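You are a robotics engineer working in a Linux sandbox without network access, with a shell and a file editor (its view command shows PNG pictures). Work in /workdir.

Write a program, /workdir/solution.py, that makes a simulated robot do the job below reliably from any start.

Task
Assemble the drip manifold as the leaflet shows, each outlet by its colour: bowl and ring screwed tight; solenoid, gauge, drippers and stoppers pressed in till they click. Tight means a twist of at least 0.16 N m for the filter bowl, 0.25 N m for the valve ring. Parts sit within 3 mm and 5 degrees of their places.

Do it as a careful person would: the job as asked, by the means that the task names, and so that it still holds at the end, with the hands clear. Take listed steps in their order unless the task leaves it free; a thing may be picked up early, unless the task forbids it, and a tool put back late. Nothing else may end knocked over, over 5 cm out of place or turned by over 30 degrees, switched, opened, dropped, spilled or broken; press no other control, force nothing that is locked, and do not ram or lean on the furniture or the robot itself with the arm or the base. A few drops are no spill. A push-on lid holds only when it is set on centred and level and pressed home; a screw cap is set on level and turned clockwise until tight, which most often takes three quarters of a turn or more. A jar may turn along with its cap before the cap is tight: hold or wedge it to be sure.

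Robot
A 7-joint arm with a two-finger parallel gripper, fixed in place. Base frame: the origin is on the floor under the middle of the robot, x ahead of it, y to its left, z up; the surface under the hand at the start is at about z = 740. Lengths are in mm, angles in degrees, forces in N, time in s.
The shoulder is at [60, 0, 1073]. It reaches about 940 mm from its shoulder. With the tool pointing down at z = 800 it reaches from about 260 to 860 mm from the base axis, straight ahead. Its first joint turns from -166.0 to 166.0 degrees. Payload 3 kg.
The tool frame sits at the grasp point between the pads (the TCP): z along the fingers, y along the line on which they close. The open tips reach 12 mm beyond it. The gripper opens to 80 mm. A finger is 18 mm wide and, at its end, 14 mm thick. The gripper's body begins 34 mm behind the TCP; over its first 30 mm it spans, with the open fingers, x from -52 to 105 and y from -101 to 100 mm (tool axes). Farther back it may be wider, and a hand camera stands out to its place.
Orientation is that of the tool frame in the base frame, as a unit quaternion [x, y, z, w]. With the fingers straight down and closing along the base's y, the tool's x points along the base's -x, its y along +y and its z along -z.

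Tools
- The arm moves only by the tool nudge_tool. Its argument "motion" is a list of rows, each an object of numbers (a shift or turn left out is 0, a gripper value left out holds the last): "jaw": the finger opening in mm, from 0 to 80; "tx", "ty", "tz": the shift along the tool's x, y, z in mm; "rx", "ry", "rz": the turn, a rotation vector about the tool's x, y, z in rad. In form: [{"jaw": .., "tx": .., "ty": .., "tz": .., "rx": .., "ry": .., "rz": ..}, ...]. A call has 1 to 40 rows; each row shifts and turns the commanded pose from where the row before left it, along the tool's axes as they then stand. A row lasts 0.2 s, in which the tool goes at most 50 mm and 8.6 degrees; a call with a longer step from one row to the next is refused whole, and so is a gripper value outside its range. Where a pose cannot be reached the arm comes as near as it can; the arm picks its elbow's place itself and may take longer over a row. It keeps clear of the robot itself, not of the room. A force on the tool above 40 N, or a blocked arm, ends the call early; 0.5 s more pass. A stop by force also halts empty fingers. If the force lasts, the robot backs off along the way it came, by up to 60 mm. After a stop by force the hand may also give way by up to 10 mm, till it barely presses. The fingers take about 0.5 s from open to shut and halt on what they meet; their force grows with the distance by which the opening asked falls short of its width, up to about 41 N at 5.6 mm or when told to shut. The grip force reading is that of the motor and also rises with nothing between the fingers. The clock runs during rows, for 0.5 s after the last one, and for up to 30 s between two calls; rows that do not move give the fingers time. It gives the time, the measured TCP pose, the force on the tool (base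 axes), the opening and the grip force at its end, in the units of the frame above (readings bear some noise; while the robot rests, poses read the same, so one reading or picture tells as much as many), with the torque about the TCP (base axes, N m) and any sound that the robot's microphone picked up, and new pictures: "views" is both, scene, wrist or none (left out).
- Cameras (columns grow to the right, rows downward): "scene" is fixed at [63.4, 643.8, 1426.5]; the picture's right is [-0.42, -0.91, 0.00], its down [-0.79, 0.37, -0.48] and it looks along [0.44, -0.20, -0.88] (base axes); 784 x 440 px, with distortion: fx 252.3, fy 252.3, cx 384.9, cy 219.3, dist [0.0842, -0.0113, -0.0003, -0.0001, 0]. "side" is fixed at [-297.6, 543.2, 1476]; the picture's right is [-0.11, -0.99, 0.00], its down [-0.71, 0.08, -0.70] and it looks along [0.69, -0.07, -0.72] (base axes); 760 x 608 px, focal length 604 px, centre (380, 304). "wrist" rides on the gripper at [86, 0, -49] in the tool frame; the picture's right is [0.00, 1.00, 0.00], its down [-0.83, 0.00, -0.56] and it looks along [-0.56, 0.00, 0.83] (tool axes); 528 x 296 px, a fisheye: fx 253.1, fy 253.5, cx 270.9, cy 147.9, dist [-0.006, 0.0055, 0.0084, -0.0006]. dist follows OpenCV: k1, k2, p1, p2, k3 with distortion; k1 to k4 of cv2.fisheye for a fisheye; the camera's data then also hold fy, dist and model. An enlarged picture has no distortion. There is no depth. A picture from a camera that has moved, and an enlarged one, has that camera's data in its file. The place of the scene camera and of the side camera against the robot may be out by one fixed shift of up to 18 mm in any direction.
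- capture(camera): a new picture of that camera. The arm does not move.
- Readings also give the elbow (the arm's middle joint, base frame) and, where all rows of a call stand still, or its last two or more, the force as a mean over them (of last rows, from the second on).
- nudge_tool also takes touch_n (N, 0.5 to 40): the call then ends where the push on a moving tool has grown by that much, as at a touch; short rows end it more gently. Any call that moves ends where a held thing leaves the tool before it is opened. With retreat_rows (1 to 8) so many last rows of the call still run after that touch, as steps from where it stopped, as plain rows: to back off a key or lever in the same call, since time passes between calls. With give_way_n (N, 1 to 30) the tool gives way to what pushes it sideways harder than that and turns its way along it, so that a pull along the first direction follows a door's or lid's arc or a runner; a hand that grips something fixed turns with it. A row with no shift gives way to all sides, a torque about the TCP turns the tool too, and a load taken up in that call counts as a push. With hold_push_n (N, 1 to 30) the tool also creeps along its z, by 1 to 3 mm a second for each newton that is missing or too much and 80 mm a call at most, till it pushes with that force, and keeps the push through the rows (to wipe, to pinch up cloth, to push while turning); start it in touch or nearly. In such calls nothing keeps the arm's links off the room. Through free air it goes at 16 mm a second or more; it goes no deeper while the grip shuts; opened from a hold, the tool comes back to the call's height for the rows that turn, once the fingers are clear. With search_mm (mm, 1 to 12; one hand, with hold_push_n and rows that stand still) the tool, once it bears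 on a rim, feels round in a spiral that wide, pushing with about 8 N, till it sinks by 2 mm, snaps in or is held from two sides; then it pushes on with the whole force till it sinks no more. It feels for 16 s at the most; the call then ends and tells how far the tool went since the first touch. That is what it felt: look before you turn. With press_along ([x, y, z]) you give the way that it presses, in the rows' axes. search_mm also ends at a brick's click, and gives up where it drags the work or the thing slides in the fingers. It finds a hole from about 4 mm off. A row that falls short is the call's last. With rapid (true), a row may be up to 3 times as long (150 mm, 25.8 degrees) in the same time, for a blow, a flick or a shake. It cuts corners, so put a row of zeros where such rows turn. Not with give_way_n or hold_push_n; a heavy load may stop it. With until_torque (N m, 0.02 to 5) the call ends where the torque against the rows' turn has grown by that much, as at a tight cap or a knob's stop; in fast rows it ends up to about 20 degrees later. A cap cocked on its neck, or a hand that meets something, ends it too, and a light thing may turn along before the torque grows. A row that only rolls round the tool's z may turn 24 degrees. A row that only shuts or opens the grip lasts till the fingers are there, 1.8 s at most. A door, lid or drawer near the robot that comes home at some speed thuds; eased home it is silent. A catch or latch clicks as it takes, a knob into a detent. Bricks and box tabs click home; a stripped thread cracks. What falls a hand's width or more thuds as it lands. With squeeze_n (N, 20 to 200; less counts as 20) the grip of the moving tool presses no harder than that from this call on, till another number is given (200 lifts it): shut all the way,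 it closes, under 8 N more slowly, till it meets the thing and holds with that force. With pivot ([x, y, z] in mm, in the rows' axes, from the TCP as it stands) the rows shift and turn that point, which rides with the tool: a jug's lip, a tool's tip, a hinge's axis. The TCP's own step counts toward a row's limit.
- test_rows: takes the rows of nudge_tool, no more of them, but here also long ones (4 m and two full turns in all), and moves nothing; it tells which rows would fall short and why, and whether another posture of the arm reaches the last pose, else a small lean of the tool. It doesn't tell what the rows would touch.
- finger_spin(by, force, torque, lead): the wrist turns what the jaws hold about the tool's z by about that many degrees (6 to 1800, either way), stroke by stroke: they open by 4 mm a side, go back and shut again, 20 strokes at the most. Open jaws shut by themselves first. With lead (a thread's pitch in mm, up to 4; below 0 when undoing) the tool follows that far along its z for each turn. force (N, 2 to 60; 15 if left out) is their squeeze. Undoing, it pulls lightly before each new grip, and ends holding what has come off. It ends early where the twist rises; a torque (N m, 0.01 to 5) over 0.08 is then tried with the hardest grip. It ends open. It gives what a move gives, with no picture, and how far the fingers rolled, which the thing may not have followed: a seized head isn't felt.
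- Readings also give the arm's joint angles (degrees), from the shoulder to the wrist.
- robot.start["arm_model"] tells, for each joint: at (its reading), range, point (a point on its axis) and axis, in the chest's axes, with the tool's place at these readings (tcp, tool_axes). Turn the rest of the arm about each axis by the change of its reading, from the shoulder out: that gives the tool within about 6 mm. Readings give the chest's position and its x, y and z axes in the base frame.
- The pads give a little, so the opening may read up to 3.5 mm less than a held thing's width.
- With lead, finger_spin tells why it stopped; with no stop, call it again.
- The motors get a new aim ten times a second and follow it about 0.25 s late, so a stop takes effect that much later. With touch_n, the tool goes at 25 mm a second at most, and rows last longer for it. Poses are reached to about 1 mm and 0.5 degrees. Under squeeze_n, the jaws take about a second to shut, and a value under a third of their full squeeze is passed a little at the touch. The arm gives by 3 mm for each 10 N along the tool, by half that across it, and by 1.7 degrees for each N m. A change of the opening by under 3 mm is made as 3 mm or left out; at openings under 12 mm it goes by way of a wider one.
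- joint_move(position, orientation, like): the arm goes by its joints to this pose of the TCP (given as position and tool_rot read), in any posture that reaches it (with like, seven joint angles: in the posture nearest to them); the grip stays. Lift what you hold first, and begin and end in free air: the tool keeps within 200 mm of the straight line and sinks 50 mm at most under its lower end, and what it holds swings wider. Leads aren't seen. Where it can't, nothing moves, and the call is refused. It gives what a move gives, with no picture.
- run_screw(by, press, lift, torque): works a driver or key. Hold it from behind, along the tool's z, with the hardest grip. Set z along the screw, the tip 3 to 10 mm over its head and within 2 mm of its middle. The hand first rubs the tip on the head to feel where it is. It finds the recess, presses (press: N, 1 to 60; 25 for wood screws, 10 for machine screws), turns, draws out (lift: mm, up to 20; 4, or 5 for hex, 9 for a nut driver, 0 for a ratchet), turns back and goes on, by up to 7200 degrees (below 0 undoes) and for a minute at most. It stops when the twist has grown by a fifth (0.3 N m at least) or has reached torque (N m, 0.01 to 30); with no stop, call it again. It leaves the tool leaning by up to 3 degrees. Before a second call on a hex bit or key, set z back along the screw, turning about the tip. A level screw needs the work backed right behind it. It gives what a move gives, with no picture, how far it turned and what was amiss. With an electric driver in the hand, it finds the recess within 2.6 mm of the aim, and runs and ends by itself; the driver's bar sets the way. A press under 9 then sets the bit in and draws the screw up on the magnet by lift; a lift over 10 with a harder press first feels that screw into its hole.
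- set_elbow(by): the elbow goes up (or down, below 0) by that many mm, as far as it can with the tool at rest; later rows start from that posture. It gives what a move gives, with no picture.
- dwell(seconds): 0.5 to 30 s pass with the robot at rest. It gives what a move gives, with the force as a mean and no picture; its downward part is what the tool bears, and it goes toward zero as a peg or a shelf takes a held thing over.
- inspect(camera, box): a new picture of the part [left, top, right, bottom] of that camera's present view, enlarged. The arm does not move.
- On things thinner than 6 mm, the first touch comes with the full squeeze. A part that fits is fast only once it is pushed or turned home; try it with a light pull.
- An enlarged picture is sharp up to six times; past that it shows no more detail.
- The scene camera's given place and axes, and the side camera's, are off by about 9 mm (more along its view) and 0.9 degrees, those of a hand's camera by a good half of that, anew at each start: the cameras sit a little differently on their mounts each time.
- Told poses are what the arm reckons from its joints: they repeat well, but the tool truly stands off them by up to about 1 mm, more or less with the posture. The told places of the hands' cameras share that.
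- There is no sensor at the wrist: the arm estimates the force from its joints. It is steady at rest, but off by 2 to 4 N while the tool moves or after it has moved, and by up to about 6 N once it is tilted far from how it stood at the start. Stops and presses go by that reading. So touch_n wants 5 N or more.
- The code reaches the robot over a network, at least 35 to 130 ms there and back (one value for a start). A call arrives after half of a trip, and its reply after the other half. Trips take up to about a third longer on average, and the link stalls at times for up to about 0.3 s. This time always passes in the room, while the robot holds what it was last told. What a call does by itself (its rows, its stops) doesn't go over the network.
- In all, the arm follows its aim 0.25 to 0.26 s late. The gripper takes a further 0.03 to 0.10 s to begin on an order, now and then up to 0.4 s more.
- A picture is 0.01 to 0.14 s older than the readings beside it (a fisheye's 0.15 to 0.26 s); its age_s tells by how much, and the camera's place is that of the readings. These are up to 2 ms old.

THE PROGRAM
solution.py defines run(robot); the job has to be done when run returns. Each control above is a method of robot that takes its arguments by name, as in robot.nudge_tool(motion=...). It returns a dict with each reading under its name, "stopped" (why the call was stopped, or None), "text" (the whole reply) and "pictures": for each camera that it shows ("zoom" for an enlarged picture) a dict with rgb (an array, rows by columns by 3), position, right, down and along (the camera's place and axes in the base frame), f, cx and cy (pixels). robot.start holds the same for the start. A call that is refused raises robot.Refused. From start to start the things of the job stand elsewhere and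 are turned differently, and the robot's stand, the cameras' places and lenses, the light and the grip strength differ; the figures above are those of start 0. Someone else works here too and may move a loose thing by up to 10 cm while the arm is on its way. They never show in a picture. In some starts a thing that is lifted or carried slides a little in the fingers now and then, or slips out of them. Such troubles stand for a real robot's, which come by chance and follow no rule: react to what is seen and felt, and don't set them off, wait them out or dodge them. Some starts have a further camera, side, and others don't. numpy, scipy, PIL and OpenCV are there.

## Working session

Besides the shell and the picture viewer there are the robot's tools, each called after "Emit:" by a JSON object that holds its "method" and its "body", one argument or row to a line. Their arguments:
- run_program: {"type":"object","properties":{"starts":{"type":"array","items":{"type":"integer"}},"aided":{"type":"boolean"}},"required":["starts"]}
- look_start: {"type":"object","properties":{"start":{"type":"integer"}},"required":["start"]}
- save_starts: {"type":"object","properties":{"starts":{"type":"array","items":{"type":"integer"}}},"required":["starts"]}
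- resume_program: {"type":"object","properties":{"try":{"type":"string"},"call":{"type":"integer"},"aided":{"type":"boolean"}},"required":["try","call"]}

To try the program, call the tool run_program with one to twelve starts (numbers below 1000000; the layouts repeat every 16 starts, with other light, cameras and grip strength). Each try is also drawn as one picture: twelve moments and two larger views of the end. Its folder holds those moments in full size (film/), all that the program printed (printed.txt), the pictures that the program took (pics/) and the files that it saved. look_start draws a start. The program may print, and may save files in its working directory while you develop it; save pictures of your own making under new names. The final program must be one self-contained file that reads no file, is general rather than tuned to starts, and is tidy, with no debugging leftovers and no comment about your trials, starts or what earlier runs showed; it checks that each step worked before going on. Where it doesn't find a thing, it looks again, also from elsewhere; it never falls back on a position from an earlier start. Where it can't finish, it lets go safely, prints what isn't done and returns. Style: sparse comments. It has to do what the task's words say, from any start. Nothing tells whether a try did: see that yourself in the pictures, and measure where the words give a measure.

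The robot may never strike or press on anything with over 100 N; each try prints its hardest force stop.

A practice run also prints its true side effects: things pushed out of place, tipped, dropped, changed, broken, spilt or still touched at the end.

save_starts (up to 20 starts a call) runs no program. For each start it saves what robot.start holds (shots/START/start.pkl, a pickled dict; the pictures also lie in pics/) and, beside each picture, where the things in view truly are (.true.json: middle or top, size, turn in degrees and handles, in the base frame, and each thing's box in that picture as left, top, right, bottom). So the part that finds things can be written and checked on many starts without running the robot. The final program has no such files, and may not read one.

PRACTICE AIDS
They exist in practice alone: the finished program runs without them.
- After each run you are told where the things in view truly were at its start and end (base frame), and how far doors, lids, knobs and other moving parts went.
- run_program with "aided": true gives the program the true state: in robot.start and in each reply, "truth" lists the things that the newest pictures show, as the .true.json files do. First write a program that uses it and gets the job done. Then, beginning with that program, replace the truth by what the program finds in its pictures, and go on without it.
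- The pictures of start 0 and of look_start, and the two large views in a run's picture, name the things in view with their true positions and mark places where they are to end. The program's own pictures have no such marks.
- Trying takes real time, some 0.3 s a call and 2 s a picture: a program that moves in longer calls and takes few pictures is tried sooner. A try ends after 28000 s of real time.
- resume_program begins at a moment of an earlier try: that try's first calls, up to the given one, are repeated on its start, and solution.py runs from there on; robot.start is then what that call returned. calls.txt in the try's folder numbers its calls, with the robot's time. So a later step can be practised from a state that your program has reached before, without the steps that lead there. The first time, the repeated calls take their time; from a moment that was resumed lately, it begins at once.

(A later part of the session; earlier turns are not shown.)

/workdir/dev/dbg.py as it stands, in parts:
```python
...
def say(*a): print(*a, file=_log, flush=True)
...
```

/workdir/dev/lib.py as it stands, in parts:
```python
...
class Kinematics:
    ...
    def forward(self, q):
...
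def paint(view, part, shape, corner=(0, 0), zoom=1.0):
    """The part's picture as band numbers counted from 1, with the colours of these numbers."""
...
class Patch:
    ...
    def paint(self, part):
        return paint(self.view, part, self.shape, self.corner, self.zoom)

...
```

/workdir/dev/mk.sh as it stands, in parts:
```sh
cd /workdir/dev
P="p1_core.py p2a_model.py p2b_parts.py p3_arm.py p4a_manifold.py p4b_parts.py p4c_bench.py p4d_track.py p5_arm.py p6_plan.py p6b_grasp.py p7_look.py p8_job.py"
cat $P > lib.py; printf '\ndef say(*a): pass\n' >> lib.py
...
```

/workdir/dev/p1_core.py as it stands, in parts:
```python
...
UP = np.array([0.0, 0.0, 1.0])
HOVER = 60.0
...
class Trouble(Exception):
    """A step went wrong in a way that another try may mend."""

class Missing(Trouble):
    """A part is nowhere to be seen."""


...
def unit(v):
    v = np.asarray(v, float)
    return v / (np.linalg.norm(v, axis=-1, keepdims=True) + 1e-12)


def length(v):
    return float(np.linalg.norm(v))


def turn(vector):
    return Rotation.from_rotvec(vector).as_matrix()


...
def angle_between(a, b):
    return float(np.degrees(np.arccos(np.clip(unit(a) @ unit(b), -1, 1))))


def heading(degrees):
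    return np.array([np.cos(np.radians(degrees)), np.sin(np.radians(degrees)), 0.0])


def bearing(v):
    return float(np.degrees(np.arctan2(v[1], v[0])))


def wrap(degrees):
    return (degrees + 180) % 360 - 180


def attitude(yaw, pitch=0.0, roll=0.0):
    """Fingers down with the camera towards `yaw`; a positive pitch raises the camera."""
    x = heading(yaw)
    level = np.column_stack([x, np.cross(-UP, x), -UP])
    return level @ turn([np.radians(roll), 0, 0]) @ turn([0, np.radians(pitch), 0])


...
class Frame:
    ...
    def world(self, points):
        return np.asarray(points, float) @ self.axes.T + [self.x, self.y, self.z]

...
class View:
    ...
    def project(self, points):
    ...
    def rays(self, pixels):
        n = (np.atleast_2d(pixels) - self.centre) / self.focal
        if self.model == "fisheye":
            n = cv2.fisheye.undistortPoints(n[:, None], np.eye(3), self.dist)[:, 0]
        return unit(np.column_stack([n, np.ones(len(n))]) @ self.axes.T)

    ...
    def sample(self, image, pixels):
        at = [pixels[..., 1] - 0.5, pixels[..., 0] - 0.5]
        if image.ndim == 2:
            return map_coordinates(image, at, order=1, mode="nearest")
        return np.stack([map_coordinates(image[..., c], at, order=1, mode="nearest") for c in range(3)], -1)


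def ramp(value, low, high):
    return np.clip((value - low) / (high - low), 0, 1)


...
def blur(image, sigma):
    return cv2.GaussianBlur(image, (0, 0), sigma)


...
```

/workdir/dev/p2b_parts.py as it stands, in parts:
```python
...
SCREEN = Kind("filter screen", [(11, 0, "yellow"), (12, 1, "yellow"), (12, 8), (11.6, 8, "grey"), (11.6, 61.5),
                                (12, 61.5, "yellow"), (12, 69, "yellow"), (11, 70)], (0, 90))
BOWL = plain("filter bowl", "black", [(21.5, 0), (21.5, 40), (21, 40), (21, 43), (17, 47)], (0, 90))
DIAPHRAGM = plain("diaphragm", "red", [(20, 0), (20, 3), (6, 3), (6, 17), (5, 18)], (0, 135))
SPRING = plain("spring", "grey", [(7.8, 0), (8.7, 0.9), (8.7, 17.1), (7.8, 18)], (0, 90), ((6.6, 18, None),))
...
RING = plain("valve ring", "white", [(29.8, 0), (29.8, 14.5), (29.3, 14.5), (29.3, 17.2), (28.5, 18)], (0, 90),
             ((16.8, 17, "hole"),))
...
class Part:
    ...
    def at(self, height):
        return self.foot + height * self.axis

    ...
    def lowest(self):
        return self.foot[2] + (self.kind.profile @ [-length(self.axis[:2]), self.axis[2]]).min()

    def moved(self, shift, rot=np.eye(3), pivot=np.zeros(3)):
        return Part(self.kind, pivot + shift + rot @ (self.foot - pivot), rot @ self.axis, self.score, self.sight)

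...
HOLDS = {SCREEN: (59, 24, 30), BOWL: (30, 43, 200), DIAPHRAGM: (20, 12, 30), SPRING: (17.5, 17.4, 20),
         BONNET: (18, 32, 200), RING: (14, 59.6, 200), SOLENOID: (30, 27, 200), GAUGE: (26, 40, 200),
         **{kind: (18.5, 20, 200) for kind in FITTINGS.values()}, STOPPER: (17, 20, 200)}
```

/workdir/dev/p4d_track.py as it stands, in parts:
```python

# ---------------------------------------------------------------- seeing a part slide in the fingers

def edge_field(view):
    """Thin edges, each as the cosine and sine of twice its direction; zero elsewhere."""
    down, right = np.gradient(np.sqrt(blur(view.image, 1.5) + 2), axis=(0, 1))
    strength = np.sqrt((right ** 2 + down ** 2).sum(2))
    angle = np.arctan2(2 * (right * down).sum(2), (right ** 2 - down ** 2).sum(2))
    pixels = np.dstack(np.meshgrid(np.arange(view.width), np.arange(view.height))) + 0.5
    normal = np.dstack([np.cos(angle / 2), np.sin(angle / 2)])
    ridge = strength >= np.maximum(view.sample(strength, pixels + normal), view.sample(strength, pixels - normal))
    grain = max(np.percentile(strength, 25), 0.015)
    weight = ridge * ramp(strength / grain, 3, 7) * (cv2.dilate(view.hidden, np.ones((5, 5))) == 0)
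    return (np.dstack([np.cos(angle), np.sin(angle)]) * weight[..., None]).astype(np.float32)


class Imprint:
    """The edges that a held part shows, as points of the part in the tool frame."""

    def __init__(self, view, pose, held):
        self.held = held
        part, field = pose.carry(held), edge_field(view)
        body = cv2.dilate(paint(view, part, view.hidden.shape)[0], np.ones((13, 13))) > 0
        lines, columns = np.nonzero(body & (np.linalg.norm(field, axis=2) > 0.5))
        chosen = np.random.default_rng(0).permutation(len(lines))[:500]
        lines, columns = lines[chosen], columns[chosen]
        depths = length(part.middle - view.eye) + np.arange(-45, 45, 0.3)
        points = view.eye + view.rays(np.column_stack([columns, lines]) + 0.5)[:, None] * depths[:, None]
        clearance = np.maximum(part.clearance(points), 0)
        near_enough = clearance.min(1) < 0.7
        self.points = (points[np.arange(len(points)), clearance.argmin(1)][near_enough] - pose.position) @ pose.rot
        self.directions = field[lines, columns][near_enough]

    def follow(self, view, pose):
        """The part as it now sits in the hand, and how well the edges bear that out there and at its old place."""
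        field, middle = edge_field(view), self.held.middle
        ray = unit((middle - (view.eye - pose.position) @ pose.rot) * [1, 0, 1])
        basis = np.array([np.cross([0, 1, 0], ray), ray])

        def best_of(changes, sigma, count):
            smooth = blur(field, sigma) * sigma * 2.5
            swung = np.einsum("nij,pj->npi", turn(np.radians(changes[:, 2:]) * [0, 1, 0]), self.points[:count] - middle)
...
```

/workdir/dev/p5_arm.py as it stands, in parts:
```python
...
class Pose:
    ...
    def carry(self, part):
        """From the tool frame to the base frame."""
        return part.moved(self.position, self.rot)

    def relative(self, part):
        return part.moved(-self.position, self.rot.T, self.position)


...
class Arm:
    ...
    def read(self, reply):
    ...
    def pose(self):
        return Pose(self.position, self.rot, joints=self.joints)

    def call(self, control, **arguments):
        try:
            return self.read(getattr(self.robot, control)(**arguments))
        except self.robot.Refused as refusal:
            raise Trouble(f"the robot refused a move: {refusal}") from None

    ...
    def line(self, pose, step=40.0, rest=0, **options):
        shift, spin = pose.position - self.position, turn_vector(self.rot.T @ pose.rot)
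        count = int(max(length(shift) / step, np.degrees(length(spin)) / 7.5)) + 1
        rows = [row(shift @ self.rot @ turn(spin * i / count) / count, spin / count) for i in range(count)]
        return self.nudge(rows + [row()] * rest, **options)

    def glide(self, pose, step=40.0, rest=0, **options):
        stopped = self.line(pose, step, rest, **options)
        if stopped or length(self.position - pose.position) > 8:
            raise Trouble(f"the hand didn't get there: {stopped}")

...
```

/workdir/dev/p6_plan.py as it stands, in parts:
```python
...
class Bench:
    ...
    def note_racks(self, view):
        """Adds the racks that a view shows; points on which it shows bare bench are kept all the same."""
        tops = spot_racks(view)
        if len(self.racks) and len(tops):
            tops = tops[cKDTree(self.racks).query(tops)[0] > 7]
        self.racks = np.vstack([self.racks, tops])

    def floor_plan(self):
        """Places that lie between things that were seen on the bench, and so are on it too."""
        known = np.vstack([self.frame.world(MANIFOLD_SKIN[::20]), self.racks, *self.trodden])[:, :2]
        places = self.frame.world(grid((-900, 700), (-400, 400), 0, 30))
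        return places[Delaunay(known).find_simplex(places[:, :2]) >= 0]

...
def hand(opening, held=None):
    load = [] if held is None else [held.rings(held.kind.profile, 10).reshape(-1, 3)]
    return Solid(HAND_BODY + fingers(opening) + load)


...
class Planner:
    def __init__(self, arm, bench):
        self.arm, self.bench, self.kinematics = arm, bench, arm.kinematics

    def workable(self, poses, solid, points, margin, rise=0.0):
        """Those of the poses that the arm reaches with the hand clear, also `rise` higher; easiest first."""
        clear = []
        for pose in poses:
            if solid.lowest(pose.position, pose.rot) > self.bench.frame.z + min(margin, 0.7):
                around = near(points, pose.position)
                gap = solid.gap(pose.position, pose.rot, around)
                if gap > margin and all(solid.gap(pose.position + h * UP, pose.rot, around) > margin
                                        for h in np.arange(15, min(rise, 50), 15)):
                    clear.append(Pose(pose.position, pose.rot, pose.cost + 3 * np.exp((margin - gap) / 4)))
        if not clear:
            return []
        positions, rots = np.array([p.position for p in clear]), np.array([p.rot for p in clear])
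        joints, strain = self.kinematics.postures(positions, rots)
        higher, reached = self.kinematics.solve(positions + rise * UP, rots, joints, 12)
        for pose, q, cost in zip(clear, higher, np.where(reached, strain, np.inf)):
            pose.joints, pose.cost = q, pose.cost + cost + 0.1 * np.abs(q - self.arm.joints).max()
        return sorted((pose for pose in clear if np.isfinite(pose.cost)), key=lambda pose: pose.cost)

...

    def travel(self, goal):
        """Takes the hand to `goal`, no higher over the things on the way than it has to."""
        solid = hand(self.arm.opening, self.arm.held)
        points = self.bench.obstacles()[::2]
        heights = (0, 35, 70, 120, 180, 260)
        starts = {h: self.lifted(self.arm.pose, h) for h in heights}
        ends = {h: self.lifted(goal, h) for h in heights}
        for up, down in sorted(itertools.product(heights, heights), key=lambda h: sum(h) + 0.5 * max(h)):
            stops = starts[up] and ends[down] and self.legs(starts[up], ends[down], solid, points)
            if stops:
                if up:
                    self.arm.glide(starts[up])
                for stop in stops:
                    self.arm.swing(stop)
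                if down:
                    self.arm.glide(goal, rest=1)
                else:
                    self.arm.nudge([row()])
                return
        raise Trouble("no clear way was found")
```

```bash
cd /workdir/dev && mkdir -p old && cp p*.py dbg.py old/ && python - <<'E'
def sub(f,a,b,n=1):
    s=open(f).read(); assert s.count(a)>=1,(f,a); open(f,'w').write(s.replace(a,b,n))
# --- core
sub('p1_core.py','''class Missing(Trouble):
    """A part is nowhere to be seen."""
''','''class Refusal(Trouble):
    """The robot won't make a move."""


class Missing(Trouble):
    """A part is nowhere to be seen."""
''')
sub('p5_arm.py','raise Trouble(f"the robot refused','raise Refusal(f"the robot refused')
# --- tracker
open('p4d_track.py','w').write('''

# ---------------------------------------------------------------- seeing a part slide in the fingers

def edge_field(view):
    """Thin edges, each as the cosine and sine of twice its direction and zero elsewhere, and their strength."""
    down, right = np.gradient(np.sqrt(blur(view.image, 1.4) + 2), axis=(0, 1))
    strength = np.sqrt((right ** 2 + down ** 2).sum(2))
    angle = np.arctan2(2 * (right * down).sum(2), (right ** 2 - down ** 2).sum(2))
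    pixels = np.dstack(np.meshgrid(np.arange(view.width), np.arange(view.height))) + 0.5
    normal = np.dstack([np.cos(angle / 2), np.sin(angle / 2)])
    beside = [view.sample(strength, pixels + reach * normal) for reach in (1, -1, 3, -3)]
    sharp = (strength >= np.maximum(*beside[:2])) & (strength > 1.3 * np.minimum(*beside[2:]))
    strength *= sharp * (cv2.dilate(view.hidden, np.ones((5, 5))) == 0) / max(np.percentile(strength, 25), 0.015)
    return (np.dstack([np.cos(angle), np.sin(angle)]) * ramp(strength, 3, 6)[..., None]).astype(np.float32), strength


def lattice(steps, counts):
    return np.array(list(itertools.product(*[np.arange(-n, n + 1) * step for step, n in zip(steps, counts)])))


class Imprint:
    """The edges that a held part shows, as points of the part in the tool frame."""

    def __init__(self, view, pose, held):
        self.held = held
        part, (field, strength) = pose.carry(held), edge_field(view)
        body = cv2.dilate(paint(view, part, view.hidden.shape)[0], np.ones((13, 13))) > 0
        lines, columns = np.nonzero(body & (strength > 4.5))
        chance = np.minimum(strength[lines, columns], 20) ** 2
        chosen = np.argsort(np.random.default_rng(0).exponential(1 / chance))[:400]
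        lines, columns = lines[chosen], columns[chosen]
        depths = length(part.middle - view.eye) + np.arange(-45, 45, 0.3)
        points = view.eye + view.rays(np.column_stack([columns, lines]) + 0.5)[:, None] * depths[:, None]
        clearance = np.maximum(part.clearance(points), 0)
        on_part = clearance.min(1) < 0.7
        self.points = (points[np.arange(len(points)), clearance.argmin(1)][on_part] - pose.position) @ pose.rot
        self.directions = field[lines, columns][on_part]

    def follow(self, view, pose):
        """The part as it now sits in the hand; as it sat, unless the edges show clearly that it has slid."""
        field, middle = edge_field(view)[0], self.held.middle
        basis = np.array([self.held.axis, np.cross([0, 1, 0], self.held.axis)])

        def best_of(changes, sigma, count=400):
            smooth = blur(field, sigma) * sigma * 2.5
            swung = np.einsum("nij,pj->npi", turn(np.radians(changes[:, 2:]) * [0, 1, 0]), self.points[:count] - middle)
            pixels = view.project(pose.position + (swung + middle + (changes[:, :2] @ basis)[:, None]) @ pose.rot.T)
            found = cv2.remap(smooth, pixels.astype(np.float32) - 0.5, None, cv2.INTER_LINEAR)
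            scores = (found * self.directions[:count]).sum(2).mean(1) - np.abs(changes) @ [0.004, 0.015, 0.005]
            return changes[scores.argmax()], float(scores.max())

        def refined(change):
            for shrink, sigma in ((2, 2.0), (4, 1.3), (8, 1.3)):
                change, score = best_of(change + lattice(np.array([0.5, 1.5, 2]) / shrink, (3, 3, 3)), sigma)
            return change, score

        if len(self.points) < 30:
            return self.held
        unmoved = best_of(lattice((0.15, 0.15, 0.3), (3, 2, 1)), 1.3)[1]
        rough = best_of(lattice((0.5, 1.5, 2), (24, 5, 10)), 2.8, 200)[0]
        change, score = max(refined(np.zeros(3)), refined(rough), key=lambda found: found[1])
        say('  track', change, 'score %.2f/%.2f n%d' % (score, unmoved, len(self.points)), view.number)  # DBG
        if score < unmoved + 0.1:
            return self.held
        return self.held.moved(change[:2] @ basis, turn([0, np.radians(change[2]), 0]), middle)
''')
# --- planner
sub('p6_plan.py','''        self.arm, self.bench, self.kinematics = arm, bench, arm.kinematics
''','''        self.arm, self.bench, self.kinematics = arm, bench, arm.kinematics
        self.goal, self.shunned = arm.pose, []

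    def bad_name(self, pose):
        """How often things have gone wrong with the hand at much the same pose."""
        return sum(length((pose.position - other.position)[:2]) < 25 and np.trace(pose.rot.T @ other.rot) > 2.85
                   for other in self.shunned)
''')
sub('p6_plan.py','''                    clear.append(Pose(pose.position, pose.rot, pose.cost + 3 * np.exp((margin - gap) / 4)))''','''                    cost = pose.cost + 3 * np.exp((margin - gap) / 4) + 3 * self.bad_name(pose)
                    clear.append(Pose(pose.position, pose.rot, cost))''')
sub('p6_plan.py','''    def travel(self, goal):
        """Takes the hand to `goal`, no higher over the things on the way than it has to."""
''','''    def swing(self, stop, splits=3):
        """Moves by the joints; a move that is refused is made in halves, and at last in a straight line."""
        try:
            self.arm.swing(stop)
        except Refusal:
            say('    refused', splits, np.degrees(self.arm.joints).round(), np.degrees(stop.joints).round())  # DBG
            if not splits:
                return self.arm.glide(stop)
            joints = (self.arm.joints + stop.joints) / 2
            positions, rots = self.kinematics.forward(joints[None])[:2]
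            self.swing(Pose(positions[0], rots[0], joints=joints), splits - 1)
            self.swing(stop, splits - 1)

    def travel(self, goal):
        """Takes the hand to `goal`, no higher over the things on the way than it has to."""
        self.goal = goal
''')
sub('p6_plan.py','''                    self.arm.swing(stop)
                if down:''','''                    self.swing(stop)
                if down:''')
sub('p6_plan.py','''        """Adds the racks that a view shows; points on which it shows bare bench are kept all the same."""
''','')
# --- parts
sub('p2b_parts.py','''(21, 43), (17, 47)], (0, 90))''','''(21, 43), (17, 47)], (0, 90, 180))''')
s=open('p2b_parts.py').read().rstrip('\n')
open('p2b_parts.py','w').write(s+'''
FALLEN_HOLDS = {DIAPHRAGM: (1.5, 40, 20), SPRING: (9, 17.4, 20), RING: (9, 59.6, 200), SCREEN: (35, 23.2, 30)}
''')
E
cat > p6b_grasp.py <<'E'


@dataclass
class Grasp:
    pose: Pose
    height: float
    width: float
    squeeze: float

    @property
    def opening(self):
        return self.width + 13

    def settled(self, part):
        """The part, given in the tool frame, as the closing pads centre it and bring it into line."""
        if abs(part.axis[1]) > 0.7:
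            return part.moved(-part.middle * [0, 1, 0])
        axis = unit(part.axis * [1, 0, 1])
        return Part(part.kind, part.at(self.height) * [1, 0, 1] - self.height * axis, axis)


def upright_pitch(held):
    """The tool's pitch at which the held part stands upright."""
    return float(np.degrees(np.arctan2(held.axis[0], -held.axis[2])))


def working_pitches(part, step):
    """The pitches at which the part may be taken for that step, the best first; none if it has to be righted."""
    pitches = (0,) if step.way == "screw" else (0, -12, 15, 30, 45, 40)
    return [pitch for pitch in pitches if abs(pitch - part.tilt) < (4 if step.way == "screw" else 52)]


class Handler(Planner):
    """Chooses how to take parts, and how to put them in or down."""

    def grasps(self, part, rots, hold, obstacles, shift=np.zeros(3)):
        solid, point = hand(Grasp(None, *hold).opening), part.at(hold[0]) + shift
        poses = []
        for rot, cost in rots:
            position = point - 3.2 * rot[:, 2]
            position[2] += max(0, part.lowest + 1.6 - solid.lowest(position, rot))
            poses.append(Pose(position, rot, cost))
        poses = [pose for pose in poses if pose.position[2] - point[2] < 10]
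        return [Grasp(pose, *hold) for pose in self.workable(poses, solid, obstacles, 2, HOVER)]

    def working_grasps(self, part, pitch, obstacles):
        yaws = range(0, 360, 15) if part.tilt < 15 else [bearing(-part.axis)]
        return self.grasps(part, [(attitude(yaw, pitch), 0) for yaw in yaws], HOLDS[part.kind], obstacles)

    def direct_grasp(self, part, step):
        """A grasp in which the part can go straight to its place, if there is one."""
        obstacles = self.bench.obstacles(part)
        for pitch in working_pitches(part, step):
            for grasp in self.working_grasps(part, pitch, obstacles)[:1]:
                if grasp.pose.cost < 12 and self.placings(step, grasp.pose.relative(part), obstacles):
                    return grasp
        return None

    def any_grasp(self, part, step):
        """A grasp in which the part can be laid out afresh; a lying one swivels into line with the pads."""
        obstacles, along = self.bench.obstacles(part), bearing(part.axis)
        standing = abs(part.axis[2]) > 0.96
        hold = HOLDS[part.kind] if part.tilt < 15 else FALLEN_HOLDS.get(part.kind, HOLDS[part.kind])
        if standing:
            rots = [(attitude(yaw, pitch), abs(pitch) / 15) for yaw in range(0, 360, 15) for pitch in range(-30, 61, 10)]
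        else:
            rots = [(attitude(yaw + skew, pitch, roll), abs(pitch) / 15 + abs(skew) / 6 + abs(roll) / 3)
                    for yaw in (along, along + 180) for skew in (0, 9, -9, 18, -18, 27, -27)
                    for pitch in (0, 10, -10, 20, -20, 28, -28, 37, 46, 53) for roll in (0, 9, -9)]
        if not working_pitches(part, step):
            rots = [(rot, cost + max(0, angle_between(-rot[:, 2], part.axis) - 45) / 4) for rot, cost in rots]
        found = self.grasps(part, rots, hold, obstacles)
        if abs(part.tilt - 90) < 5 and part.kind.height < 60:
            for side in (0, 5.5, -5.5):
                rots = [(attitude(yaw, pitch), (4 if working_pitches(part, step) else 25) + abs(side) / 2 + abs(pitch) / 15)
                        for yaw in (along - 90, along + 90) for pitch in (0, 10, -10, 20, -20, 28, -28, 37, 46)]
                endwise = (part.kind.height / 2, part.kind.height, hold[2])
                found += self.grasps(part, rots, endwise, obstacles, side * heading(along + 90))
        return min(found, key=lambda grasp: grasp.pose.cost, default=None)

    def placings(self, step, held, obstacles):
        """Tool poses at which the held part is home; a part that drops in may be let go a little higher."""
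        solid, frame = hand(HOLDS[step.kind][1] + 5), self.bench.frame
        rots = [attitude(yaw, upright_pitch(held)) for yaw in frame.yaw + np.arange(0, 360, 10)]
        for height in (0, 4, 8) if step.way == "drop" else (0,):
            foot = frame.world(step.port.at(step.seat + height))
            poses = self.workable([Pose(foot - rot @ held.foot, rot) for rot in rots], solid, obstacles, 0.7, 110)
            if poses:
                return poses
        return []

    def parking(self, step, taken):
        """A pose at which to put down the held part, which lay as `taken`, so that it can be taken for its step."""
        arm, obstacles, held = self.arm, self.bench.obstacles(), self.arm.held
        righting = not working_pitches(taken, step) and abs(held.axis[1]) < 0.5
        rots = [turn(turn_towards(arm.rot @ held.axis, taken.axis)) @ arm.rot]
        if righting:
            upright = upright_pitch(held)
            rots = [attitude(0, pitch) for pitch in sorted({np.clip(upright, -55, 60), *range(-55, 61, 5)},
                                                           key=lambda pitch: abs(wrap(pitch - upright)))]
        out = (self.bench.floor_plan() - self.kinematics.shoulder) * [1, 1, 0]
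        spots = out + self.kinematics.shoulder * [1, 1, 0]
        room = cKDTree(obstacles[:, :2]).query(spots[:, :2])[0] - np.hypot(held.kind.radius, held.kind.height / 2)
        costs = (np.linalg.norm((spots - arm.position)[:, :2], axis=1) / 200 + ((np.linalg.norm(out, axis=1) - 500) / 150) ** 2
                 + 2 * np.exp((20 + 50 * righting - room) / 25))
        solid = hand(arm.opening + 13)
        rots = [rot for rot in rots if not righting or solid.lowest(-held.moved(np.zeros(3), rot).lowest * UP, rot) > 1]
        for index in [i for i in np.argsort(costs) if room[i] > 15][:60] if rots else []:
            options, tipped = [], held.moved(np.zeros(3), rots[0])
            for swing in (0, 30, -30, 60, -60) if abs(tipped.axis[2]) < 0.96 else range(0, 360, 45):
                spin = turn(np.radians(bearing(out[index]) + swing - bearing(-tipped.axis)) * UP)
                laid = tipped.moved(np.zeros(3), spin)
                position = spots[index] - laid.middle * [1, 1, 0] + (self.bench.frame.z + 0.6 - laid.lowest) * UP
                laid = laid.moved(position)
                pitches = working_pitches(laid, step)
                again = self.working_grasps(laid, pitches[0], obstacles) if pitches else None
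                if not pitches or again and again[0].pose.cost < 4:
                    options.append(Pose(position, spin @ rots[0], again[0].pose.cost if again else 0))
            options = self.workable(options, solid, obstacles, 6, HOVER)
            if options:
                return options[0]
        raise Trouble("there is no room to put a part down")
E
```

```text
(no output)
```

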